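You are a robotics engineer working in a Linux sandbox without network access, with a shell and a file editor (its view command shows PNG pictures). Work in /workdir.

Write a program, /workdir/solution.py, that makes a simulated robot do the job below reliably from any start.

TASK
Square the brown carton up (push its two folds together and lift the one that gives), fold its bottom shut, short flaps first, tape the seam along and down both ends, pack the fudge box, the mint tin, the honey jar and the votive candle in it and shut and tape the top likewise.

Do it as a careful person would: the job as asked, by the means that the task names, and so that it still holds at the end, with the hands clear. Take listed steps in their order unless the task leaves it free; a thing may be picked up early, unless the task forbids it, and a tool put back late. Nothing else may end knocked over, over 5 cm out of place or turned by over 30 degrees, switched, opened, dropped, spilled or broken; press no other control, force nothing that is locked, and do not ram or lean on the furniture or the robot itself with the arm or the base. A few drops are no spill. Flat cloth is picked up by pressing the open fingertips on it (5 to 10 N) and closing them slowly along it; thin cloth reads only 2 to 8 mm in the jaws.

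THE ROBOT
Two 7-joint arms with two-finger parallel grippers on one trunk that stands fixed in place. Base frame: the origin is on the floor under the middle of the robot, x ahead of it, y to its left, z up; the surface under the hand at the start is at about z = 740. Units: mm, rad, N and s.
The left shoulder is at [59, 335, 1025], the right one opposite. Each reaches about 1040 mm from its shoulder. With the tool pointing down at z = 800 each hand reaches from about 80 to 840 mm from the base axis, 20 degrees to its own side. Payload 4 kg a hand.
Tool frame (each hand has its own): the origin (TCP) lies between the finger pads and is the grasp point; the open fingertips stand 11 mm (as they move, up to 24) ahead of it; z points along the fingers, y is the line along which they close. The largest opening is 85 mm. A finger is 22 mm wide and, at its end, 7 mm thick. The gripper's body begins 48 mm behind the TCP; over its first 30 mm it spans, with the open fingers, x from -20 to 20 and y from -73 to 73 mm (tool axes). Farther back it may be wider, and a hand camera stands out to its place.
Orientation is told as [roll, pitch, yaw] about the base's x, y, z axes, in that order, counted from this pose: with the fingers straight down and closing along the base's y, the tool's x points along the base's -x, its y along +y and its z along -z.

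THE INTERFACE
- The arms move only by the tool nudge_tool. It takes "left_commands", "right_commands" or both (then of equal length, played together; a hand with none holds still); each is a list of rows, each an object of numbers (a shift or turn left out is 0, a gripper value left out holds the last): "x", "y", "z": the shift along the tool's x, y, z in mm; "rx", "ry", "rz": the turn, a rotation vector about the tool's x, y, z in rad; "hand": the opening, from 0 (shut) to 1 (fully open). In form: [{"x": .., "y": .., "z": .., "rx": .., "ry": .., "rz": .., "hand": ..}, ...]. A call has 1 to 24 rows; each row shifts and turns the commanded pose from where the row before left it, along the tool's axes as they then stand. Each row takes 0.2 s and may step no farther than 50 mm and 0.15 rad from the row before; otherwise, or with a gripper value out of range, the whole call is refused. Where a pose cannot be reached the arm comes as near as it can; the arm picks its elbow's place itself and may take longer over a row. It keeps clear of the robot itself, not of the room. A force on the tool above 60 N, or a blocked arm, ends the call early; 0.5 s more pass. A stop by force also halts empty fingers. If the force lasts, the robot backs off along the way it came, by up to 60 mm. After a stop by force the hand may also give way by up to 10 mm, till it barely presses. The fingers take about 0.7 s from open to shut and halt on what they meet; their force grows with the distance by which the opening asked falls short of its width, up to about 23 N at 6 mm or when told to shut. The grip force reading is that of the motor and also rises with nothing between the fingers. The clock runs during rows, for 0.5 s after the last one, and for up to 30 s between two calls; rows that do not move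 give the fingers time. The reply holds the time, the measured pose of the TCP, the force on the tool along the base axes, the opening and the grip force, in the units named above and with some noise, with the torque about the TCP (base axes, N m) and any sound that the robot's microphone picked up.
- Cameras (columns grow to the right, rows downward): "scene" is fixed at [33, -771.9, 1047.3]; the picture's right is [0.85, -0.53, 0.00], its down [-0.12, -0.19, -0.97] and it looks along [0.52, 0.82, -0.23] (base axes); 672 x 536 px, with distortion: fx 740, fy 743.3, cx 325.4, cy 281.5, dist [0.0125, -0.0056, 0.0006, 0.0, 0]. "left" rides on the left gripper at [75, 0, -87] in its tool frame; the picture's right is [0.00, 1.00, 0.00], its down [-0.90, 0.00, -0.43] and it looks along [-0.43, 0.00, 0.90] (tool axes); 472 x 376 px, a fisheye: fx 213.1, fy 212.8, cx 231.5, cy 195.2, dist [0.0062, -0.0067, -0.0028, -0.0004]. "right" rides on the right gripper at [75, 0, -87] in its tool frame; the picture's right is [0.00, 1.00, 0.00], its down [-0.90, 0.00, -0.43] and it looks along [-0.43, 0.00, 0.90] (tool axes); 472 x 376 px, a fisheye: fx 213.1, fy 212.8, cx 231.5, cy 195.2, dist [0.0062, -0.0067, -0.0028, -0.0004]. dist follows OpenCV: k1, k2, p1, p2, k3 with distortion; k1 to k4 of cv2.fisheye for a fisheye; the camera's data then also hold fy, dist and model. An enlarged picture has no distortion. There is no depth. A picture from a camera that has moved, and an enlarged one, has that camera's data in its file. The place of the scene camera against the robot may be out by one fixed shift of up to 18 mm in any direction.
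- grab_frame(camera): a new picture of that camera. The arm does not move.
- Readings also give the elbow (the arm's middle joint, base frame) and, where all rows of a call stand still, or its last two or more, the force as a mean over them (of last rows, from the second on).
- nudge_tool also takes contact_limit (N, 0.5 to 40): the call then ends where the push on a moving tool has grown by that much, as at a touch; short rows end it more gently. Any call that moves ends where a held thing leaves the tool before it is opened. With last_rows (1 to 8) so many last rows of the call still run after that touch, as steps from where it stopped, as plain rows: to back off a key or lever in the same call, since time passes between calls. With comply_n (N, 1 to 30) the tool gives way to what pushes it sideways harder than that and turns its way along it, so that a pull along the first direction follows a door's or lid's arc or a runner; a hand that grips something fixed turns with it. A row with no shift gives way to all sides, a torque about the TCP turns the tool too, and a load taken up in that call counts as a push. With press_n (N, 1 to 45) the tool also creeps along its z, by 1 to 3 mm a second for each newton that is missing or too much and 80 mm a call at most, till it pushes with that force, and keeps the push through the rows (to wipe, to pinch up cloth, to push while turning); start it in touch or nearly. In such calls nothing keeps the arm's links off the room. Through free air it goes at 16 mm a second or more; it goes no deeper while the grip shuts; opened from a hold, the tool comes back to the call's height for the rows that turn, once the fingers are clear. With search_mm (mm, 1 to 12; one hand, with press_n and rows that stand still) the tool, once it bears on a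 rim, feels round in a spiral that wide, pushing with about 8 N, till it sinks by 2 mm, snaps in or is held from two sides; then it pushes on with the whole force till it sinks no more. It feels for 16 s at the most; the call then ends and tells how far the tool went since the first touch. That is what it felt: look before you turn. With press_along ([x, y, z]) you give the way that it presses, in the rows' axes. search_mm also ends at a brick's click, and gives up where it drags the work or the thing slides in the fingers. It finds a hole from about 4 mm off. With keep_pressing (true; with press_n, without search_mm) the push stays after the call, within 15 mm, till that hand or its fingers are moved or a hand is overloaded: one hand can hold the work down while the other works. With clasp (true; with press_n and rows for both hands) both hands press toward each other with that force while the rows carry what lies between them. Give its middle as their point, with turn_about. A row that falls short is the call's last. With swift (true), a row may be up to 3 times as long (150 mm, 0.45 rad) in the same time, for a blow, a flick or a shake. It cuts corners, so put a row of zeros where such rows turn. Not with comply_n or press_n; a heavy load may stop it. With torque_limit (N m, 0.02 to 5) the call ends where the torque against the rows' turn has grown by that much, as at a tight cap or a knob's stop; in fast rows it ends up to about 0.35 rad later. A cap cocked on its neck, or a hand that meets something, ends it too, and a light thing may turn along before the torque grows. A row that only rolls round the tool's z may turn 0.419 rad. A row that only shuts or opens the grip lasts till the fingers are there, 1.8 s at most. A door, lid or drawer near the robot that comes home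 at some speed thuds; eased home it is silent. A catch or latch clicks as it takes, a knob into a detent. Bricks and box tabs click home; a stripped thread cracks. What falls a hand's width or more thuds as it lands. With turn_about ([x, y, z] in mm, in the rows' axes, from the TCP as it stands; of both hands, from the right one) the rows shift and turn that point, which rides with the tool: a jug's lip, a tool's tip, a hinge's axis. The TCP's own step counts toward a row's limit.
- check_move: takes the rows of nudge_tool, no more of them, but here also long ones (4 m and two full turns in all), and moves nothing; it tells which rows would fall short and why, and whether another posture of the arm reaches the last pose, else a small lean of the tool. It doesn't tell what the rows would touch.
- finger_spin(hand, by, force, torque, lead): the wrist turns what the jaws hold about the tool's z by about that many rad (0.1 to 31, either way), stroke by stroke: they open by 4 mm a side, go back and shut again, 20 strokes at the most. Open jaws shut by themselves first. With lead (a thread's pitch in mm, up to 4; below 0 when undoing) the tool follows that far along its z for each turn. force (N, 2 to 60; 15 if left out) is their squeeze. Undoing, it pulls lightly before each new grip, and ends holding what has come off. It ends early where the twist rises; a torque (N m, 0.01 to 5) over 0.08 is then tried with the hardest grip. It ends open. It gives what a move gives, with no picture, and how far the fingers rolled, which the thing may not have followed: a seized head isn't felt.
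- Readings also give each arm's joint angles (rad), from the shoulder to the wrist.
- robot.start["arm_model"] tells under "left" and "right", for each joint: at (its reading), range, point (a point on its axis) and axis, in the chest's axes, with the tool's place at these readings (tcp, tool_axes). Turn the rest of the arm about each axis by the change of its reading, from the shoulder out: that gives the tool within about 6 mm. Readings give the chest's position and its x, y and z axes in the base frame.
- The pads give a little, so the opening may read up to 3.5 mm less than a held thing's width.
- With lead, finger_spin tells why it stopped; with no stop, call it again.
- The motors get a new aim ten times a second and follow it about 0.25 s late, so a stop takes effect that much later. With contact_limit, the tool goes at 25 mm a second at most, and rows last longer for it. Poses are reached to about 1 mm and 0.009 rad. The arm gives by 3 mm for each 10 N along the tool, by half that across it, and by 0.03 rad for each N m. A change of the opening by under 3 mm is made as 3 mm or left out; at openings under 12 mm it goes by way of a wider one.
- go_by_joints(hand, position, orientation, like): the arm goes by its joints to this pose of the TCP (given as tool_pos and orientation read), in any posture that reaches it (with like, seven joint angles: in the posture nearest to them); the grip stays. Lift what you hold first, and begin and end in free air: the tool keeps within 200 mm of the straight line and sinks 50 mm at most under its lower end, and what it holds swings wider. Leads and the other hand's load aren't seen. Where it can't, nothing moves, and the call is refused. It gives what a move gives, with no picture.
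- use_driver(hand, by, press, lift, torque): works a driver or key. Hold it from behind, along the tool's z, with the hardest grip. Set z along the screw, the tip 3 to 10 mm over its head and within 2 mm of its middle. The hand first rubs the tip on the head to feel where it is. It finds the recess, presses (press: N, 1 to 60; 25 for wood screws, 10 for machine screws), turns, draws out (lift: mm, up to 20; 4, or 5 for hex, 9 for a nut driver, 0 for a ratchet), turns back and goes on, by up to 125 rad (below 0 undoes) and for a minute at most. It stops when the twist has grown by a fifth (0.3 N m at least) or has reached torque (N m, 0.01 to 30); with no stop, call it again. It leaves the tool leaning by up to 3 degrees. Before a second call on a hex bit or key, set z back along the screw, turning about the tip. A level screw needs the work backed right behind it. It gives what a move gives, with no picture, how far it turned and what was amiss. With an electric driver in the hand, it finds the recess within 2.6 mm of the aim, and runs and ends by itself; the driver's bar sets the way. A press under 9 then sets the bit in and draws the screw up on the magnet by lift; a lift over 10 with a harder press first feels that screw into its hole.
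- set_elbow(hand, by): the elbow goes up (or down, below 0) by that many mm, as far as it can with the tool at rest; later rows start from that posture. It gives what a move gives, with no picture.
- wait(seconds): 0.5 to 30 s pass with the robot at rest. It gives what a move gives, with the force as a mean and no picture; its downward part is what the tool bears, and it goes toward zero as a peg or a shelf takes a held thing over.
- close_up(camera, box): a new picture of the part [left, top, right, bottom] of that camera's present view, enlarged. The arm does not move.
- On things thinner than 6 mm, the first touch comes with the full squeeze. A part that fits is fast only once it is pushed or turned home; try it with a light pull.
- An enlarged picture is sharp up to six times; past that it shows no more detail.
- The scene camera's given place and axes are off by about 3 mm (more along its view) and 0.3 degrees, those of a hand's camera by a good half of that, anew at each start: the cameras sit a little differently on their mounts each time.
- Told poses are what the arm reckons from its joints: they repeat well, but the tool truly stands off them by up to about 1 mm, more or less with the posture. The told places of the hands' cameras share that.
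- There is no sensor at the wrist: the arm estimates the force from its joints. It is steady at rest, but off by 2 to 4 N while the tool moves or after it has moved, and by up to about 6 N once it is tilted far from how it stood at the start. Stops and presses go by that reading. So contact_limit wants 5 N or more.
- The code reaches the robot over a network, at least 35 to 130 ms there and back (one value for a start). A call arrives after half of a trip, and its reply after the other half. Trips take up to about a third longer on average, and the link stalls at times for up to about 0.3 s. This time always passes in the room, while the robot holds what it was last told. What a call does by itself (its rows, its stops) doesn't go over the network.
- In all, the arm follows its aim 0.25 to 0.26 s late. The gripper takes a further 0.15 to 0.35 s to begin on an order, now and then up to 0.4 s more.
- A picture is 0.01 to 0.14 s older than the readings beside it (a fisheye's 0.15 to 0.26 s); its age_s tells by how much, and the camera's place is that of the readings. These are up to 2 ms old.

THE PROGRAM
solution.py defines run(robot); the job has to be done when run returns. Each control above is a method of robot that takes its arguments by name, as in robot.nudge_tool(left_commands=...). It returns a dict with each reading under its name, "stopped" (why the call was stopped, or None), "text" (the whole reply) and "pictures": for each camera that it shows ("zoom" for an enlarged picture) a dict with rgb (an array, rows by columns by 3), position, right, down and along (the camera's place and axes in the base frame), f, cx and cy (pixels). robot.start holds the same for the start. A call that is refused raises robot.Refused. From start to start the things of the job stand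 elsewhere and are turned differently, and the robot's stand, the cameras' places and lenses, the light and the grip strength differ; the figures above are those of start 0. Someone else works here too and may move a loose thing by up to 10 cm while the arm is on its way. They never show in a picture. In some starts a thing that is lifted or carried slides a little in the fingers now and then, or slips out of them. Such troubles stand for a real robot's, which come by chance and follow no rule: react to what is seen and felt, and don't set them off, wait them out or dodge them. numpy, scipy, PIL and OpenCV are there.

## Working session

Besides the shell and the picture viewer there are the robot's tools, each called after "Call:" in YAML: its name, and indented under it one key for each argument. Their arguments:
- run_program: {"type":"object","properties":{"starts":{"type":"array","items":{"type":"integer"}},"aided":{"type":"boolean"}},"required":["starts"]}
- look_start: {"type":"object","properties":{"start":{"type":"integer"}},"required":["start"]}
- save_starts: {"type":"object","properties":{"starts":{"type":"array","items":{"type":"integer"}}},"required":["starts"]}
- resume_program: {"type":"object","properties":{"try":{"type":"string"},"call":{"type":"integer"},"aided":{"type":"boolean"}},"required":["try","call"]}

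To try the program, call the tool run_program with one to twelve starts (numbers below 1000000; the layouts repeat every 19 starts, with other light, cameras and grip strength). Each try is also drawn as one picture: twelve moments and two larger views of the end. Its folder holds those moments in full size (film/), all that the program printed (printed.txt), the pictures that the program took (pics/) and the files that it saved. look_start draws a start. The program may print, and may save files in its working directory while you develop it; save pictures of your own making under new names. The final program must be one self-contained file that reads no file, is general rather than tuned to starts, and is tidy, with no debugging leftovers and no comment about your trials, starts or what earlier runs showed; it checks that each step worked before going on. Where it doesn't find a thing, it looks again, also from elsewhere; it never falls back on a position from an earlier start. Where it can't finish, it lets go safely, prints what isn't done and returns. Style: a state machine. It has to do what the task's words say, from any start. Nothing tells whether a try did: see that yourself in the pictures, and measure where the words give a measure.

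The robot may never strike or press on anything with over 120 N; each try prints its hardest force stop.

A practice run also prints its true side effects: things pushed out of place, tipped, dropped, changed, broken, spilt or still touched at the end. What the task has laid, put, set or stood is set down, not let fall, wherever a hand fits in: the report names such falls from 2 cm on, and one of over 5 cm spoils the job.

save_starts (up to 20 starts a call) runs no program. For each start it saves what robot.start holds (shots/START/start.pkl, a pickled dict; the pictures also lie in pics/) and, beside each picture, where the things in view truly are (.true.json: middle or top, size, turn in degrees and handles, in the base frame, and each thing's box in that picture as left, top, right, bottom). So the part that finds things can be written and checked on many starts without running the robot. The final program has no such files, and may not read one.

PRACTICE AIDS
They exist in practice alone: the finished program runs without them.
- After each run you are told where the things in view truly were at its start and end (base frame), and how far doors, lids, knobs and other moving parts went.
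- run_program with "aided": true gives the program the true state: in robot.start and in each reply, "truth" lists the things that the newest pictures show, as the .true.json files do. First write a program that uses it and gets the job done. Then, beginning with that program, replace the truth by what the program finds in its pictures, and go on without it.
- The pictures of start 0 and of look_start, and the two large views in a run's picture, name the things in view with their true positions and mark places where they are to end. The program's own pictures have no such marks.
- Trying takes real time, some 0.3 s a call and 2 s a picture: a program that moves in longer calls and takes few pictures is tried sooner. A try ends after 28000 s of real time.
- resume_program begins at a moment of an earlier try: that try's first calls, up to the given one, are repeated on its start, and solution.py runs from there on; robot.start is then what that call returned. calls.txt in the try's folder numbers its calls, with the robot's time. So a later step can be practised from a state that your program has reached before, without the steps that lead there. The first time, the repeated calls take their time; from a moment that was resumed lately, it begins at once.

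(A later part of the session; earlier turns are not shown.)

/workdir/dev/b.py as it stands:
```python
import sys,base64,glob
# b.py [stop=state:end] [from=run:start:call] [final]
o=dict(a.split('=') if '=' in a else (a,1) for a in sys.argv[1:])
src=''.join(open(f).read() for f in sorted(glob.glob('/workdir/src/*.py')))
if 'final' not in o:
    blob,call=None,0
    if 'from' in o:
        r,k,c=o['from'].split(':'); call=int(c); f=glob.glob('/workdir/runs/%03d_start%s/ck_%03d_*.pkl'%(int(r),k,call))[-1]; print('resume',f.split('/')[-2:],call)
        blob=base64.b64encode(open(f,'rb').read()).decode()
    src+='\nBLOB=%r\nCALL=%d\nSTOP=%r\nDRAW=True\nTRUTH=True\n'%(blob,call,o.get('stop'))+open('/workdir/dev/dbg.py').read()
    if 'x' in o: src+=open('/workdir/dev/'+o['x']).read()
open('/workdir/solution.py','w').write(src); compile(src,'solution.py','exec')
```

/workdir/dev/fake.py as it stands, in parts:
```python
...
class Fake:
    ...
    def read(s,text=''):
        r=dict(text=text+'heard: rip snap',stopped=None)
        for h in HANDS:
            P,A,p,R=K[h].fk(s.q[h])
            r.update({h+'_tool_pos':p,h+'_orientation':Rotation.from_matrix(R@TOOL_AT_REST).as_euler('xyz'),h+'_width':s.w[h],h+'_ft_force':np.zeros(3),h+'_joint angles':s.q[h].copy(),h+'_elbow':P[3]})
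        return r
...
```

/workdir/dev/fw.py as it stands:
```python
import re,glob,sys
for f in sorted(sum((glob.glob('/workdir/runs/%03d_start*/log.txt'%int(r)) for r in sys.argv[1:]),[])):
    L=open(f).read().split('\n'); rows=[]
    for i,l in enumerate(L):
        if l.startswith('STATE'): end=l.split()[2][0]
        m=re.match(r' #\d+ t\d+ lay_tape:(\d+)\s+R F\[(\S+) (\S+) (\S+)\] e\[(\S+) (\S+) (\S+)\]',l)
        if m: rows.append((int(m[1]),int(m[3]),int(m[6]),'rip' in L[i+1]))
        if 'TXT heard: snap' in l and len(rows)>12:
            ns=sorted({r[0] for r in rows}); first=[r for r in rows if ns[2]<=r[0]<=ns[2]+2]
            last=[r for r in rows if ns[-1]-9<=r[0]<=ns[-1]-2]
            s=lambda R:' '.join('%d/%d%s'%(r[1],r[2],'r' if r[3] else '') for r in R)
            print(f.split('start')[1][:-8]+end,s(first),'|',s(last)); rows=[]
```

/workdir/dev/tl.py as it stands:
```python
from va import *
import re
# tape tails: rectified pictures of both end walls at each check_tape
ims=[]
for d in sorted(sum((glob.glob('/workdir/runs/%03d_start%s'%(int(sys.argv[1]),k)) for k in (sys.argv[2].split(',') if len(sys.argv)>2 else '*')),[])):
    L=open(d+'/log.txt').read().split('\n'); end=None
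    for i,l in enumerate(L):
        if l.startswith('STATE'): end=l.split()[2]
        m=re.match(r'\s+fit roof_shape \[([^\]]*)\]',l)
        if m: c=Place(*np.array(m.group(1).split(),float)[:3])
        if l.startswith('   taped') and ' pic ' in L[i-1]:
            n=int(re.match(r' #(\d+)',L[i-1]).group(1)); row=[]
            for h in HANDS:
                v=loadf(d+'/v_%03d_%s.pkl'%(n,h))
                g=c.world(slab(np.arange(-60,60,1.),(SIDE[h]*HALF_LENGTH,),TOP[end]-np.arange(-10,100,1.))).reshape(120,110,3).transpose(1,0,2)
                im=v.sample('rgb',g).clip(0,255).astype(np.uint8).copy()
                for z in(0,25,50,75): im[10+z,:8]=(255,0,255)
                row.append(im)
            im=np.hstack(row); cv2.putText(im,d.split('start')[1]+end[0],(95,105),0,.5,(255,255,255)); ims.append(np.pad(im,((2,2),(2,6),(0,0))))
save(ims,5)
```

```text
truly, at the end (base frame, mm): brown carton middle [515.0, -183.0, 792.0], turned -88.0 degrees; brown carton right top flap middle [440.0, -262.0, 839.0], turned to 90.7 degrees (shut 90.0, open 0.0); brown carton left top flap middle [437.0, -115.0, 837.0], turned to 92.9 degrees (shut 90.0, open 0.0); brown carton right wall middle [443.0, -301.0, 792.0], turned to 87.5 degrees (shut 90.0, open 0.0); brown carton left wall middle [434.0, -77.0, 792.0], turned to 87.5 degrees (shut 90.0, open 0.0); green tape gun middle [576.0, -412.0, 769.0], turned -6.0 degrees; brown carton back top flap middle [400.0, -193.0, 843.0], turned to 90.2 degrees (shut 90.0, open 0.0); brown carton front top flap middle [477.0, -184.0, 843.0], turned to 90.4 degrees (shut 90.0, open 0.0); brown carton back wall middle [362.0, -195.0, 792.0], turned to 92.5 degrees (shut 90.0, open 0.0)
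truly, parts that move: brown carton back wall turns from 90 (shut) to 0 (open) degrees: 178 at the start, 45 to 178 on the way, 92.5 at the end; brown carton back top flap turns from 90 (shut) to 0 (open) degrees: 0 at the start, 0 to 90.4 on the way, 90.2 at the end; brown carton front top flap turns from 90 (shut) to 0 (open) degrees: 0 at the start, -1.5 to 90.4 on the way, 90.4 at the end; brown carton left wall turns from 90 (shut) to 0 (open) degrees: 2 at the start, 2 to 135 on the way, 87.5 at the end; brown carton left top flap turns from 90 (shut) to 0 (open) degrees: 0 at the start, 0 to 154.3 on the way, 92.9 at the end; brown carton back bottom flap turns from 90 (shut) to 0 (open) degrees: 0 at the start, 0 to 90.4 on the way, 90 at the end; brown carton front bottom flap turns from 90 (shut) to 0 (open) degrees: 0 at the start, 0 to 90.3 on the way, 90 at the end; brown carton left bottom flap turns from 90 (shut) to 0 (open) degrees: 0 at the start, 0 to 150.1 on the way, 89.7 at the end
The carton is packed and taped.

start 163: the program ran to its end; ended at 770 s after 391 calls; force stops 0; side effects: none; picture: runs/088_start163/film.png
truly, at the start (base frame, mm): brown carton middle [345.0, -185.0, 742.0], turned -77.0 degrees; fudge box middle [286.0, 29.0, 755.0], turned -17.0 degrees; brown carton inside top [302.0, -195.0, 818.0], turned -77.0 degrees; mint tin middle [517.0, 77.0, 752.0], turned -99.0 degrees; honey jar middle [345.0, 124.0, 761.0], turned -25.0 degrees; votive candle middle [482.0, -32.0, 759.0], turned -95.0 degrees; leaflet middle [720.0, -260.0, 873.0], turned -90.0 degrees; brown carton back top flap middle [466.0, -310.0, 751.0], turned to 0.0 degrees (shut 90.0, open 0.0); green tape gun middle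 [390.0, -519.0, 769.0], turned -16.0 degrees; brown carton back wall middle [380.0, -331.0, 751.0], turned to 178.0 degrees (shut 90.0, open 0.0); brown carton left top flap middle [419.0, -131.0, 748.0], turned to 0.0 degrees (shut 90.0, open 0.0); brown carton front top flap middle [431.0, -164.0, 742.0], turned to 0.0 degrees (shut 90.0, open 0.0); brown carton back bottom flap middle [293.0, -351.0, 751.0], turned to 0.0 degrees (shut 90.0, open 0.0); brown carton left wall middle [337.0, -151.0, 748.0], turned to 2.0 degrees (shut 90.0, open 0.0); marker pen middle [820.0, 250.0, 749.0], turned -58.0 degrees; brown carton front bottom flap middle [259.0, -205.0, 742.0], turned to 0.0 degrees (shut 90.0, open 0.0)
truly, at the end (base frame, mm): brown carton middle [525.0, -225.0, 792.0], turned -90.0 degrees; green tape gun middle [394.0, -519.0, 769.0], turned -16.0 degrees; brown carton left top flap middle [450.0, -155.0, 838.0], turned to 91.0 degrees (shut 90.0, open 0.0); brown carton right top flap middle [447.0, -302.0, 839.0], turned to 90.7 degrees (shut 90.0, open 0.0); brown carton left wall middle [448.0, -117.0, 792.0], turned to 87.4 degrees (shut 90.0, open 0.0); brown carton right wall middle [449.0, -340.0, 792.0], turned to 87.4 degrees (shut 90.0, open 0.0); brown carton back top flap middle [410.0, -232.0, 843.0], turned to 90.2 degrees (shut 90.0, open 0.0); brown carton front top flap middle [487.0, -225.0, 843.0], turned to 90.3 degrees (shut 90.0, open 0.0)
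truly, parts that move: brown carton back top flap turns from 90 (shut) to 0 (open) degrees: 0 at the start, 0 to 90.3 on the way, 90.2 at the end; brown carton back wall turns from 90 (shut) to 0 (open) degrees: 178 at the start, 45 to 178 on the way, 92.6 at the end; brown carton left top flap turns from 90 (shut) to 0 (open) degrees: 0 at the start, 0 to 151.2 on the way, 91 at the end; brown carton front top flap turns from 90 (shut) to 0 (open) degrees: 0 at the start, -0.2 to 90.3 on the way, 90.3 at the end; brown carton back bottom flap turns from 90 (shut) to 0 (open) degrees: 0 at the start, 0 to 90.4 on the way, 90 at the end; brown carton left wall turns from 90 (shut) to 0 (open) degrees: 2 at the start, 2 to 135 on the way, 87.4 at the end; brown carton front bottom flap turns from 90 (shut) to 0 (open) degrees: 0 at the start, 0 to 90.4 on the way, 90 at the end; brown carton left bottom flap turns from 90 (shut) to 0 (open) degrees: 0 at the start, 0 to 151.7 on the way, 89.7 at the end
pack (top): the mint tin has been moved
The carton is packed and taped.

start 164: the program ran to its end; ended at 789 s after 423 calls; force stops 0; side effects: none; picture: runs/088_start164/film.png
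truly, at the start (base frame, mm): brown carton middle [538.0, -158.0, 742.0], turned -90.0 degrees; fudge box middle [675.0, 30.0, 755.0], turned -12.0 degrees; brown carton inside top [493.0, -158.0, 818.0], turned -90.0 degrees; mint tin middle [417.0, 68.0, 752.0], turned -161.0 degrees; honey jar middle [363.0, -56.0, 761.0], turned 69.0 degrees; votive candle middle [446.0, 232.0, 759.0], turned -146.0 degrees; brown carton back bottom flap middle [448.0, -308.0, 751.0], turned to 0.0 degrees (shut 90.0, open 0.0); brown carton back wall middle [537.0, -308.0, 751.0], turned to 178.0 degrees (shut 90.0, open 0.0); brown carton right bottom flap middle [452.0, -343.0, 744.0], turned to -0.0 degrees (shut 90.0, open 0.0); brown carton right wall middle [537.0, -344.0, 744.0], turned to 2.0 degrees (shut 90.0, open 0.0); brown carton front bottom flap middle [449.0, -158.0, 742.0], turned to 0.0 degrees (shut 90.0, open 0.0); brown carton left bottom flap middle [453.0, -123.0, 748.0], turned to 0.0 degrees (shut 90.0, open 0.0); brown carton back top flap middle [626.0, -309.0, 751.0], turned to 0.0 degrees (shut 90.0, open 0.0); brown carton left wall middle [538.0, -123.0, 748.0], turned to 2.0 degrees (shut 90.0, open 0.0); brown carton front top flap middle [627.0, -159.0, 742.0], turned to 0.0 degrees (shut 90.0, open 0.0); brown carton left top flap middle [623.0, -124.0, 748.0], turned to 0.0 degrees (shut 90.0, open 0.0)
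truly, at the end (base frame, mm): brown carton middle [523.0, -255.0, 792.0], turned -90.0 degrees; green tape gun middle [517.0, -518.0, 769.0], turned 8.0 degrees; brown carton right top flap middle [445.0, -332.0, 839.0], turned to 90.7 degrees (shut 90.0, open 0.0); brown carton left top flap middle [448.0, -185.0, 838.0], turned to 91.7 degrees (shut 90.0, open 0.0); brown carton right wall middle [446.0, -370.0, 792.0], turned to 87.4 degrees (shut 90.0, open 0.0); brown carton left wall middle [446.0, -147.0, 792.0], turned to 87.4 degrees (shut 90.0, open 0.0); brown carton back top flap middle [408.0, -262.0, 843.0], turned to 90.2 degrees (shut 90.0, open 0.0); brown carton front top flap middle [485.0, -255.0, 843.0], turned to 90.3 degrees (shut 90.0, open 0.0)
truly, parts that move: brown carton back bottom flap turns from 90 (shut) to 0 (open) degrees: 0 at the start, 0 to 90.4 on the way, 90 at the end; brown carton back wall turns from 90 (shut) to 0 (open) degrees: 178 at the start, 45 to 178 on the way, 92.6 at the end; brown carton right bottom flap turns from 90 (shut) to 0 (open) degrees: -0 at the start, -0 to 153.1 on the way, 89.7 at the end; brown carton right wall turns from 90 (shut) to 0 (open) degrees: 2 at the start, 2 to 135 on the way, 87.4 at the end; brown carton front bottom flap turns from 90 (shut) to 0 (open) degrees: 0 at the start, 0 to 90.4 on the way, 90 at the end; brown carton left bottom flap turns from 90 (shut) to 0 (open) degrees: 0 at the start, 0 to 152.4 on the way, 89.7 at the end; brown carton back top flap turns from 90 (shut) to 0 (open) degrees: 0 at the start, -0.1 to 90.4 on the way, 90.2 at the end; brown carton left wall turns from 90 (shut) to 0 (open) degrees: 2 at the start, 2 to 135 on the way, 87.4 at the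 end
tape (top): the tape gun slipped out of the right hand
spot_gun (top): the tape gun does not lie where it did
The carton is packed and taped.

start 165: the program ran to its end; ended at 739 s after 379 calls; force stops 0; side effects: none; picture: runs/088_start165/film.png
truly, at the start (base frame, mm): brown carton middle [344.0, -186.0, 742.0], turned -71.0 degrees; fudge box middle [607.0, 204.0, 755.0], turned -28.0 degrees; brown carton inside top [301.0, -200.0, 818.0], turned -71.0 degrees; mint tin middle [345.0, 160.0, 752.0], turned -91.0 degrees; honey jar middle [438.0, 36.0, 761.0], turned -8.0 degrees; votive candle middle [536.0, -82.0, 759.0], turned 161.0 degrees; green tape gun middle [430.0, -526.0, 769.0], turned 24.0 degrees; brown carton back top flap middle [476.0, -299.0, 751.0], turned to 0.0 degrees (shut 90.0, open 0.0); brown carton right wall middle [403.0, -361.0, 744.0], turned to 2.0 degrees (shut 90.0, open 0.0); brown carton back wall middle [392.0, -328.0, 751.0], turned to 178.0 degrees (shut 90.0, open 0.0); leaflet middle [721.0, -124.0, 873.0], turned -98.0 degrees; brown carton right bottom flap middle [322.0, -388.0, 744.0], turned to -0.0 degrees (shut 90.0, open 0.0); brown carton back bottom flap middle [307.0, -356.0, 751.0], turned to 0.0 degrees (shut 90.0, open 0.0); brown carton left top flap middle [413.0, -125.0, 748.0], turned to 0.0 degrees (shut 90.0, open 0.0); brown carton front top flap middle [428.0, -157.0, 742.0], turned to 0.0 degrees (shut 90.0, open 0.0); brown carton left wall middle [332.0, -152.0, 748.0], turned to 2.0 degrees (shut 90.0, open 0.0)
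truly, at the end (base frame, mm): brown carton middle [487.0, -257.0, 792.0], turned -91.0 degrees; green tape gun middle [438.0, -525.0, 769.0], turned 24.0 degrees; brown carton right top flap middle [407.0, -332.0, 839.0], turned to 90.6 degrees (shut 90.0, open 0.0); brown carton left top flap middle [413.0, -185.0, 837.0], turned to 92.6 degrees (shut 90.0, open 0.0); brown carton right wall middle [407.0, -370.0, 792.0], turned to 87.4 degrees (shut 90.0, open 0.0); brown carton left wall middle [413.0, -146.0, 792.0], turned to 87.4 degrees (shut 90.0, open 0.0); brown carton back top flap middle [371.0, -261.0, 843.0], turned to 90.2 degrees (shut 90.0, open 0.0); brown carton front top flap middle [449.0, -256.0, 843.0], turned to 90.4 degrees (shut 90.0, open 0.0)
truly, parts that move: brown carton back top flap turns from 90 (shut) to 0 (open) degrees: 0 at the start, 0 to 90.3 on the way, 90.2 at the end; brown carton right wall turns from 90 (shut) to 0 (open) degrees: 2 at the start, 2 to 135 on the way, 87.4 at the end; brown carton back wall turns from 90 (shut) to 0 (open) degrees: 178 at the start, 45 to 178 on the way, 92.6 at the end; brown carton right bottom flap turns from 90 (shut) to 0 (open) degrees: -0 at the start, -0 to 153.1 on the way, 89.7 at the end; brown carton back bottom flap turns from 90 (shut) to 0 (open) degrees: 0 at the start, 0 to 90.4 on the way, 90 at the end; brown carton left top flap turns from 90 (shut) to 0 (open) degrees: 0 at the start, 0 to 153.8 on the way, 92.6 at the end; brown carton front top flap turns from 90 (shut) to 0 (open) degrees: 0 at the start, -0.1 to 90.4 on the way, 90.4 at the end; brown carton left wall turns from 90 (shut) to 0 (open) degrees: 2 at the start, 2 to 135.1 on the way, 87.4 at the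 end
The carton is packed and taped.

start 166: the program ran to its end; ended at 704 s after 372 calls; force stops 0; side effects: none; picture: runs/088_start166/film.png
truly, at the start (base frame, mm): brown carton middle [324.0, -94.0, 742.0], turned -72.0 degrees; fudge box middle [590.0, 67.0, 755.0], turned 159.0 degrees; brown carton inside top [281.0, -107.0, 818.0], turned -72.0 degrees; mint tin middle [319.0, 152.0, 752.0], turned 27.0 degrees; honey jar middle [421.0, 112.0, 761.0], turned -176.0 degrees; votive candle middle [372.0, 280.0, 759.0], turned -97.0 degrees; leaflet middle [670.0, -221.0, 873.0], turned -87.0 degrees; brown carton back top flap middle [454.0, -209.0, 751.0], turned to 0.0 degrees (shut 90.0, open 0.0); brown carton back wall middle [370.0, -236.0, 751.0], turned to 178.0 degrees (shut 90.0, open 0.0); brown carton front top flap middle [408.0, -66.0, 742.0], turned to 0.0 degrees (shut 90.0, open 0.0); brown carton left top flap middle [394.0, -34.0, 748.0], turned to 0.0 degrees (shut 90.0, open 0.0); brown carton left wall middle [313.0, -60.0, 748.0], turned to 2.0 degrees (shut 90.0, open 0.0); brown carton back bottom flap middle [285.0, -263.0, 751.0], turned to 0.0 degrees (shut 90.0, open 0.0); brown carton front bottom flap middle [239.0, -121.0, 742.0], turned to 0.0 degrees (shut 90.0, open 0.0); brown carton left bottom flap middle [232.0, -86.0, 748.0], turned to 0.0 degrees (shut 90.0, open 0.0); marker pen middle [820.0, 300.0, 749.0], turned -58.0 degrees
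truly, at the end (base frame, mm): brown carton middle [478.0, -203.0, 792.0], turned -89.0 degrees; green tape gun middle [417.0, -563.0, 769.0], turned -6.0 degrees; brown carton left top flap middle [402.0, -133.0, 839.0], turned to 90.8 degrees (shut 90.0, open 0.0); brown carton right top flap middle [400.0, -281.0, 839.0], turned to 90.7 degrees (shut 90.0, open 0.0); brown carton left wall middle [399.0, -95.0, 792.0], turned to 87.4 degrees (shut 90.0, open 0.0); brown carton right wall middle [402.0, -319.0, 792.0], turned to 87.4 degrees (shut 90.0, open 0.0); brown carton back top flap middle [362.0, -211.0, 843.0], turned to 90.2 degrees (shut 90.0, open 0.0); brown carton front top flap middle [440.0, -203.0, 843.0], turned to 90.3 degrees (shut 90.0, open 0.0)
truly, parts that move: brown carton back top flap turns from 90 (shut) to 0 (open) degrees: 0 at the start, 0 to 90.4 on the way, 90.2 at the end; brown carton back wall turns from 90 (shut) to 0 (open) degrees: 178 at the start, 45 to 178 on the way, 92.5 at the end; brown carton front top flap turns from 90 (shut) to 0 (open) degrees: 0 at the start, -0.3 to 90.3 on the way, 90.3 at the end; brown carton left top flap turns from 90 (shut) to 0 (open) degrees: 0 at the start, 0 to 151 on the way, 90.8 at the end; brown carton left wall turns from 90 (shut) to 0 (open) degrees: 2 at the start, 2 to 135 on the way, 87.4 at the end; brown carton back bottom flap turns from 90 (shut) to 0 (open) degrees: 0 at the start, 0 to 90.4 on the way, 90 at the end; brown carton front bottom flap turns from 90 (shut) to 0 (open) degrees: 0 at the start, 0 to 90.4 on the way, 90 at the end; brown carton left bottom flap turns from 90 (shut) to 0 (open) degrees: 0 at the start, 0 to 152.2 on the way, 89.7 at the end
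The carton is packed and taped.

start 184: the program ran to its end; ended at 707 s after 373 calls; force stops 0; side effects: none; picture: runs/088_start184/film.png
truly, at the start (base frame, mm): brown carton middle [344.0, -186.0, 742.0], turned -71.0 degrees; fudge box middle [607.0, 204.0, 755.0], turned -28.0 degrees; brown carton inside top [301.0, -200.0, 818.0], turned -71.0 degrees; mint tin middle [345.0, 160.0, 752.0], turned -91.0 degrees; honey jar middle [438.0, 36.0, 761.0], turned -8.0 degrees; votive candle middle [536.0, -82.0, 759.0], turned 161.0 degrees; brown carton left top flap middle [413.0, -125.0, 748.0], turned to 0.0 degrees (shut 90.0, open 0.0); brown carton back top flap middle [476.0, -299.0, 751.0], turned to 0.0 degrees (shut 90.0, open 0.0); brown carton front top flap middle [428.0, -157.0, 742.0], turned to 0.0 degrees (shut 90.0, open 0.0); brown carton back wall middle [392.0, -328.0, 751.0], turned to 178.0 degrees (shut 90.0, open 0.0); brown carton left wall middle [332.0, -152.0, 748.0], turned to 2.0 degrees (shut 90.0, open 0.0); leaflet middle [721.0, -124.0, 873.0], turned -98.0 degrees; brown carton back bottom flap middle [307.0, -356.0, 751.0], turned to 0.0 degrees (shut 90.0, open 0.0); green tape gun middle [430.0, -526.0, 769.0], turned 24.0 degrees; brown carton front bottom flap middle [259.0, -214.0, 742.0], turned to 0.0 degrees (shut 90.0, open 0.0); brown carton left bottom flap middle [252.0, -179.0, 748.0], turned to 0.0 degrees (shut 90.0, open 0.0)
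truly, at the end (base frame, mm): brown carton middle [473.0, -251.0, 792.0], turned -87.0 degrees; green tape gun middle [435.0, -524.0, 769.0], turned 23.0 degrees; brown carton left top flap middle [395.0, -185.0, 839.0], turned to 90.7 degrees (shut 90.0, open 0.0); brown carton right top flap middle [399.0, -332.0, 839.0], turned to 90.7 degrees (shut 90.0, open 0.0); brown carton left wall middle [391.0, -147.0, 792.0], turned to 87.5 degrees (shut 90.0, open 0.0); brown carton right wall middle [402.0, -370.0, 792.0], turned to 87.5 degrees (shut 90.0, open 0.0); brown carton back top flap middle [358.0, -263.0, 843.0], turned to 90.1 degrees (shut 90.0, open 0.0); brown carton front top flap middle [435.0, -253.0, 843.0], turned to 90.3 degrees (shut 90.0, open 0.0)
truly, parts that move: brown carton left top flap turns from 90 (shut) to 0 (open) degrees: 0 at the start, 0 to 150.8 on the way, 90.7 at the end; brown carton back top flap turns from 90 (shut) to 0 (open) degrees: 0 at the start, 0 to 90.3 on the way, 90.1 at the end; brown carton front top flap turns from 90 (shut) to 0 (open) degrees: 0 at the start, 0 to 90.4 on the way, 90.3 at the end; brown carton back wall turns from 90 (shut) to 0 (open) degrees: 178 at the start, 45 to 178 on the way, 92.5 at the end; brown carton left wall turns from 90 (shut) to 0 (open) degrees: 2 at the start, 2 to 135 on the way, 87.5 at the end; brown carton back bottom flap turns from 90 (shut) to 0 (open) degrees: 0 at the start, 0 to 90.4 on the way, 90 at the end; brown carton front bottom flap turns from 90 (shut) to 0 (open) degrees: 0 at the start, 0 to 90.3 on the way, 90 at the end; brown carton left bottom flap turns from 90 (shut) to 0 (open) degrees: 0 at the start, 0 to 151.4 on the way, 89.7 at the end
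The carton is packed and taped.
```

```bash
cd /workdir; grep -n "MOVED\|SETBACK\|LAID" runs/088_start158/log.txt runs/088_start163/log.txt runs/088_start164/log.txt | cut -c1-200; cd dev; python3 tl.py 88; python3 fw.py 88 | tail -30
```

```text
runs/088_start158/log.txt:286:SETBACK Setback('the honey jar slipped out of the left hand')
runs/088_start158/log.txt:300:SETBACK Setback('the honey jar has been moved')
runs/088_start163/log.txt:270:SETBACK Setback('the mint tin has been moved')
runs/088_start164/log.txt:402:SETBACK Setback('the tape gun slipped out of the right hand')
runs/088_start164/log.txt:448:SETBACK Setback('the tape gun does not lie where it did')
155b -7/-4r | 4/2r 4/2r 0/0
155t -6/-3r | 3/3r 4/4 1/4r 0/0
157b -6/-5r | 7/4r 7/4r 1/0
157t -7/-5r | 7/5r 6/5r 0/0
158b -5/-5r | 5/5r 5/5r -1/0
158t -5/-5r | -1/3 0/2 0/0 -1/0 3/0 6/5r
159b -7/-5r | 5/4r 4/4r -2/0
159t -6/-4r | 1/1 0/2 4/1 4/1 1/1 7/5r
160b -6/-5r | 4/2r 4/1 1/0
160t -4/-4r | 4/3r 4/3r 0/-1
161b -4/-4r | 4/4r 5/4r -2/0
161t -5/-4r | 6/3r 6/3r 1/-1
162b -7/-5r | 4/2r 5/1r -1/-1
162t -8/-3r | 4/4r 5/4r 0/0
163b -5/-5r | 4/4r 6/3r 1/0
163t -6/-5r | 5/3r 5/3r 0/0
164b -6/-5r | 5/4r 5/4r 2/-1
164t -6/-5r | 0/1 0/1 2/1 2/1 -1/0 9/6r
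165b -6/-5r | 7/5r 6/4r 2/0
165t -7/-4r | -2/1 -1/2 1/1 1/1 -1/0 7/5r
166b -6/-4r | 6/3r 4/3 1/0
166t -2/-3r | 0/0r 1/2 1/2 2/0r 1/0 2/0 6/3r
184b -6/-7 -6/-5r | 4/1 5/3r 7/3 7/3 5/3 5/1
184t -3/-2r | 1/0 0/1 0/1 1/1r 1/2 1/2 2/1r 1/1 2/1
```

View /workdir/runs/088_start164/film.png

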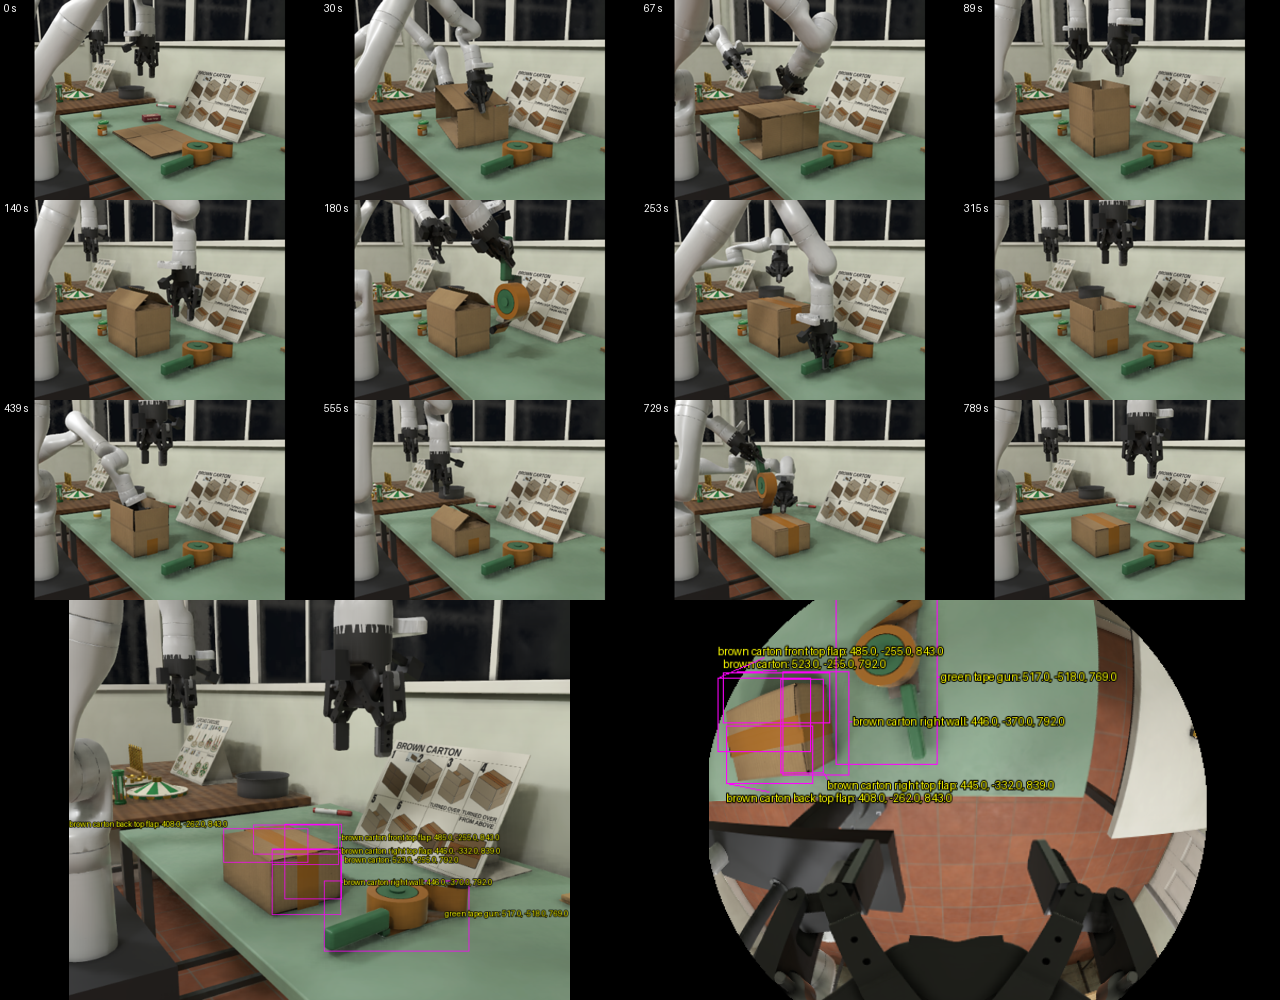

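View /workdir/pics/m.png

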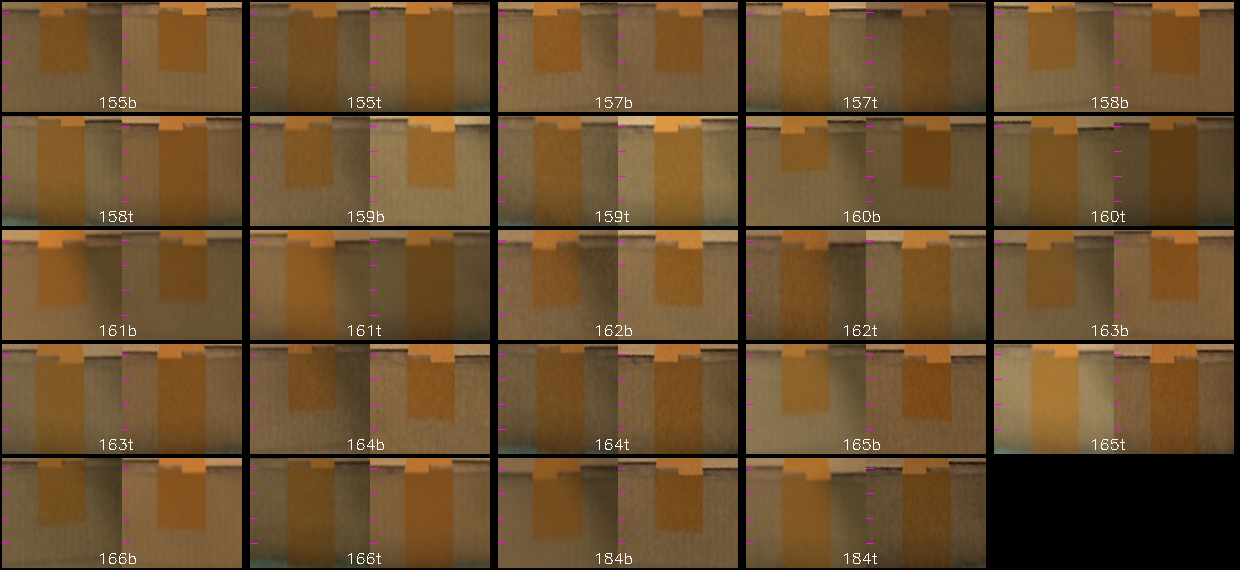

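```bash
cd /workdir; sed -n 262,282p runs/088_start163/log.txt | cut -c1-200; echo; sed -n 276,312p runs/088_start158/log.txt | cut -c1-200; cat dev/tl.py; cat dev/fw.py
```

```text
 #199 t384 make_way:1735  L F[2 1 3] e[0 -0 -1] g58 q[0.8 0.8 -0.7 0.9 0.5 1.6 -1.3] E[269 138 1336] R F[0 0 -0] e[0 0 0] g85 q[-0.7 0.1 -0.0 1.6 0.0 1.5 0.7] E[88 -362 1443] 
 #200 t389 make_way:1736  L F[2 2 2] e[-0 -1 -3] g85 q[-0.8 0.1 -0.1 1.6 0.0 1.5 0.7] E[86 365 1443] 
 #201 t393 approach:1746  R F[0 -1 -0] e[-2 1 -1] g85 q[0.6 1.1 -0.6 0.9 0.7 1.5 0.7] E[361 -119 1230] 
 #203 pic right 
   fit good_shape [517.7  78.5   1. ] s0.93 d [ 0.4  0.5 10.7]
 #204 t397 feel_down:1475  R F[-1 1 -0] e[-0 -0 -1] g74 q[0.6 1.1 -0.6 0.9 0.8 1.4 0.7] E[374 -116 1206] 
 #206 pic right 
   fit good_shape [517.7  78.5   1. ] s0.00 d [30. 30. 15.]
SETBACK Setback('the mint tin has been moved')
 #208 t402 rise:994  L F[-0 -1 -0] e[-1 1 -0] g85 q[-0.8 0.1 -0.1 1.6 0.0 1.5 0.7] E[86 365 1443] 
 #209 t404 rise:994  R F[-0 -1 -1] e[-0 0 -1] g74 q[0.7 1.0 -0.6 0.6 0.7 1.8 0.9] E[334 -112 1258] 
 #210 t405 rise:994  L F[0 -2 0] e[0 0 -0] g85 q[-0.8 0.1 -0.1 1.6 0.0 1.5 0.7] E[86 365 1443] 
STATE pack top call 210 carton [ 440.7 -227.6   -0.4] station [ 440. -230.    0.]
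   ROOM mint tin right 345 31.9 [517.7  78.5   1. ]
 #211 t406 make_way:1735  L F[0 -1 0] e[-0 0 0] g85 q[-0.8 0.1 -0.1 1.6 0.0 1.5 0.7] E[86 365 1443] R F[-0 -0 -0] e[-0 0 -0] g74 q[0.7 1.0 -0.6 0.6 0.7 1.8 0.9] E[334 -112 1258] 
 #212 t406 make_way:1736  L F[0 -2 -2] e[0 1 0] g85 q[-0.8 0.1 -0.1 1.6 0.0 1.5 0.7] E[85 364 1443] 
 #213 t411 approach:1746  R F[-0 2 1] e[0 -0 1] g85 q[0.5 1.1 -0.5 0.8 0.2 1.5 -1.1] E[392 -174 1231] 
 #215 pic right 
   fit good_shape [575.8 117.3  -2.2] s1.00 d [0.4 0.4 9.7]
 #216 t413 make_way:1735  L F[-0 -3 -1] e[0 1 0] g85 q[-0.8 0.1 -0.1 1.6 0.0 1.5 0.7] E[85 364 1444] R F[-0 1 -1] e[-1 0 0] g85 q[0.5 1.0 -0.5 0.6 0.2 1.7 -1.1] E[374 -168 1254] 
 #217 t414 make_way:1736  L F[-0 -2 -2] e[0 1 0] g85 q[-0.8 0.1 -0.1 1.6 0.0 1.5 0.7] E[85 364 1444] 

   fit good_shape [637.8 161.8   1.9] s0.99 d [ 0.4  0.3 10.7]
 #215 t415 feel_down:1475  L F[1 -0 1] e[-0 0 -1] g66 q[0.1 0.8 -0.2 1.3 0.2 0.9 0.1] E[372 293 1304] 
 #217 pic left 
   fit good_shape [637.4 161.8   0.4] s1.00 d [ 0.4  0.4 11.4]
 #218 t419 feel_down:1475  L F[0 -0 0] e[-0 -0 0] g66 q[0.1 0.9 -0.2 1.4 0.2 0.8 0.1] E[389 288 1283] 
 #220 pic left 
   fit good_shape [638.5 161.2   6.7] s0.98 d [ 0.7  0.5 11. ]
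 #221 t422 pick:1771  L F[0 0 3] e[-0 -0 1] g44 q[0.1 0.9 -0.2 1.4 0.2 0.8 0.1] E[389 288 1284] 
 #223 t425 pick:1776  L F[0 1 0] e[0 -0 -103] g0 q[0.1 0.8 -0.2 1.3 0.2 1.0 0.1] E[353 296 1325]  
    TXT stopped in row 4 (left hand): the held thing left the tool; the commanded pose is now the measured one
SETBACK Setback('the honey jar slipped out of the left hand')
 #226 t428 rise:994  L F[-0 1 -0] e[-0 -1 1] g0 q[0.1 0.7 -0.3 1.1 0.1 1.3 0.2] E[324 308 1351] 
 #227 t429 rise:994  R F[0 0 -0] e[-0 0 0] g85 q[-1.1 0.1 -0.4 1.6 0.0 1.5 0.6] E[79 -376 1443] 
 #228 t430 rise:994  L F[-1 1 -0] e[0 0 0] g0 q[0.1 0.7 -0.3 1.1 0.1 1.3 0.2] E[325 308 1351] 
STATE pack top call 228 carton [ 445.3 -201.4   -0.7] station [ 440. -200.    0.]
   ROOM honey jar left 330 48.7 [637.8 161.8   1.9]
 #229 t431 make_way:1735  L F[-1 1 -0] e[0 0 0] g0 q[0.1 0.7 -0.3 1.1 0.1 1.3 0.2] E[325 308 1351] R F[0 0 -0] e[-0 0 0] g85 q[-1.1 0.1 -0.4 1.6 0.0 1.5 0.6] E[79 -376 1443] 
 #230 t432 make_way:1736  R F[0 0 -0] e[0 -0 0] g85 q[-1.1 0.1 -0.4 1.6 0.0 1.5 0.6] E[79 -376 1443] 
 #231 t433 approach:1746  L F[-0 0 0] e[0 -1 0] g85 q[0.1 0.8 -0.2 1.3 0.2 1.0 0.1] E[351 295 1327] 
 #233 pic left 
   fit good_shape [637.3 167.   -4.9] s1.00 d [ 0.4  0.4 10.5]
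 #234 t437 feel_down:1475  L F[1 1 -0] e[-0 0 -0] g66 q[0.1 0.8 -0.2 1.4 0.2 0.8 0.1] E[370 293 1307] 
 #236 pic left 
   fit good_shape [637.3 167.   -4.9] s0.00 d [30. 30. 15.]
SETBACK Setback('the honey jar has been moved')
 #238 t442 rise:994  L F[-2 2 -1] e[-0 0 0] g66 q[0.1 0.7 -0.3 1.1 0.1 1.3 0.2] E[318 301 1356] 
 #239 t443 rise:994  R F[0 -0 -0] e[0 0 0] g85 q[-1.1 0.1 -0.4 1.6 0.0 1.5 0.6] E[79 -376 1443] 
 #240 t444 rise:994  L F[-2 2 -1] e[-0 0 0] g66 q[0.1 0.7 -0.3 1.1 0.1 1.3 0.2] E[318 301 1356] 
STATE pack top call 240 carton [ 445.3 -201.4   -0.7] station [ 440. -200.    0.]
   ROOM honey jar left 30 48.7 [637.3 167.   -4.9]
 #241 t445 make_way:1735  L F[-2 2 -1] e[0 0 0] g66 q[0.1 0.7 -0.3 1.1 0.1 1.3 0.2] E[318 301 1356] R F[0 0 -0] e[0 0 0] g85 q[-1.1 0.1 -0.4 1.6 0.0 1.5 0.6] E[79 -376 1443] 
 #242 t445 make_way:1736  R F[-0 0 0] e[-0 0 -1] g85 q[-1.1 0.1 -0.4 1.6 0.0 1.5 0.7] E[77 -374 1443] 
 #243 t448 approach:1746  L F[-1 1 1] e[0 -0 1] g85 q[0.3 0.8 0.0 1.3 0.1 1.0 -0.9] E[339 240 1326] 
 #245 pic left 
   fit good_shape [666.9 117.6  -6.5] s0.96 d [0.4 0.4 9.3]
 #246 t450 make_way:1735  L F[1 2 0] e[-0 0 1] g85 q[0.3 0.7 0.0 1.1 0.1 1.2 -0.9] E[317 248 1348] R F[0 -0 -2] e[-0 0 -1] g85 q[-1.1 0.1 -0.4 1.6 0.0 1.5 0.7] E[77 -374 1443] 
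 #247 t451 make_way:1736  R F[0 -0 -2] e[-0 0 -1] g85 q[-1.1 0.1 -0.4 1.6 0.0 1.5 0.7] E[77 -374 1443] 
from va import *
import re
# tape tails: rectified pictures of both end walls at each check_tape
ims=[]
for d in sorted(sum((glob.glob('/workdir/runs/%03d_start%s'%(int(sys.argv[1]),k)) for k in (sys.argv[2].split(',') if len(sys.argv)>2 else '*')),[])):
    L=open(d+'/log.txt').read().split('\n'); end=None
    for i,l in enumerate(L):
        if l.startswith('STATE'): end=l.split()[2]
        m=re.match(r'\s+fit roof_shape \[([^\]]*)\]',l)
        if m: c=Place(*np.array(m.group(1).split(),float)[:3])
        if l.startswith('   taped') and ' pic ' in L[i-1]:
            n=int(re.match(r' #(\d+)',L[i-1]).group(1)); row=[]
            for h in HANDS:
                v=loadf(d+'/v_%03d_%s.pkl'%(n,h))
                g=c.world(slab(np.arange(-60,60,1.),(SIDE[h]*HALF_LENGTH,),TOP[end]-np.arange(-10,100,1.))).reshape(120,110,3).transpose(1,0,2)
                im=v.sample('rgb',g).clip(0,255).astype(np.uint8).copy()
                for z in(0,25,50,75): im[10+z,:8]=(255,0,255)
                row.append(im)
            im=np.hstack(row); cv2.putText(im,d.split('start')[1]+end[0],(95,105),0,.5,(255,255,255)); ims.append(np.pad(im,((2,2),(2,6),(0,0))))
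save(ims,5)
import re,glob,sys
for f in sorted(sum((glob.glob('/workdir/runs/%03d_start*/log.txt'%int(r)) for r in sys.argv[1:]),[])):
    L=open(f).read().split('\n'); rows=[]
    for i,l in enumerate(L):
        if l.startswith('STATE'): end=l.split()[2][0]
        m=re.match(r' #\d+ t\d+ lay_tape:(\d+)\s+R F\[(\S+) (\S+) (\S+)\] e\[(\S+) (\S+) (\S+)\]',l)
        if m: rows.append((int(m[1]),int(m[3]),int(m[6]),'rip' in L[i+1]))
        if 'TXT heard: snap' in l and len(rows)>12:
            ns=sorted({r[0] for r in rows}); first=[r for r in rows if ns[2]<=r[0]<=ns[2]+2]
            last=[r for r in rows if ns[-1]-9<=r[0]<=ns[-1]-2]
            s=lambda R:' '.join('%d/%d%s'%(r[1],r[2],'r' if r[3] else '') for r in R)
            print(f.split('start')[1][:-8]+end,s(first),'|',s(last)); rows=[]
```

```bash
cd /workdir; python3 dev/b.py final; wc solution.py; awk 'length>120' solution.py | wc -l; grep -n -i "open(\|pickle\|truth\|start [0-9]\|trial\|debug\|print(" solution.py; python3 -m pyflakes solution.py 2>&1 | head; python3 - <<'E'
import ast,re
s=open('/workdir/solution.py').read(); t=ast.parse(s)
names=[n.name for n in ast.walk(t) if isinstance(n,(ast.FunctionDef,ast.ClassDef))]
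names+=[x.id for n in t.body if isinstance(n,ast.Assign) for tg in n.targets for x in ast.walk(tg) if isinstance(x,ast.Name)]
print([n for n in set(names) if len(re.findall(r'\b'+n+r'\b',s))<2])
E
grep -n "^#\|  # " solution.py
```

```text
 1864 10438 89777 solution.py
0
949:                print(f"{state} ({self.end}): {setback}")
954:        print("Not done: " + ", ".join(missing) if missing else "The carton is packed and taped.")
978:            print(f"letting go: {setback}")
1309:    def check_open(self):
python3.13: No module named pyflakes
[]
37:# Where the gun's handle is held, and how steeply the gun then hangs.
44:# How the gun can rest: its turn about its length, its nose's rise and its middle's height.
48:# Up to the height that is shiny, a good mirrors the table. The slot is (across, along) in the
49:# carton. To keep clear of the walls the hand tilts across the carton and leans along it.
59:# How the carton is opened: its angle, how far it is rolled on the table, the squeeze, where its
60:# lowest fold lies, how far the backing finger reaches past its fold, and both fingers' leans.
70:# A colour is a stretch in (log R/G, log G/B) relative to the table's, a radius about it,
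71:# and a range of log brightness.
95:# ---------------------------------------------------------------- geometry
191:# ---------------------------------------------------------------- shapes
192:# A shape is a function of (x, y, yaw, ...) that gives convex parts as (points, colour).
247:# A form of the carton: its shape, that shape's further values, and its outline from above.
338:# ---------------------------------------------------------------- vision
656:# ---------------------------------------------------------------- motion
913:# ---------------------------------------------------------------- the job
998:    # ------------------------------------------------------------ looking
1157:    # ------------------------------------------------------------ erecting
1314:    # ------------------------------------------------------------ folding
1372:    # ------------------------------------------------------------ taping
1693:    # ------------------------------------------------------------ packing
```

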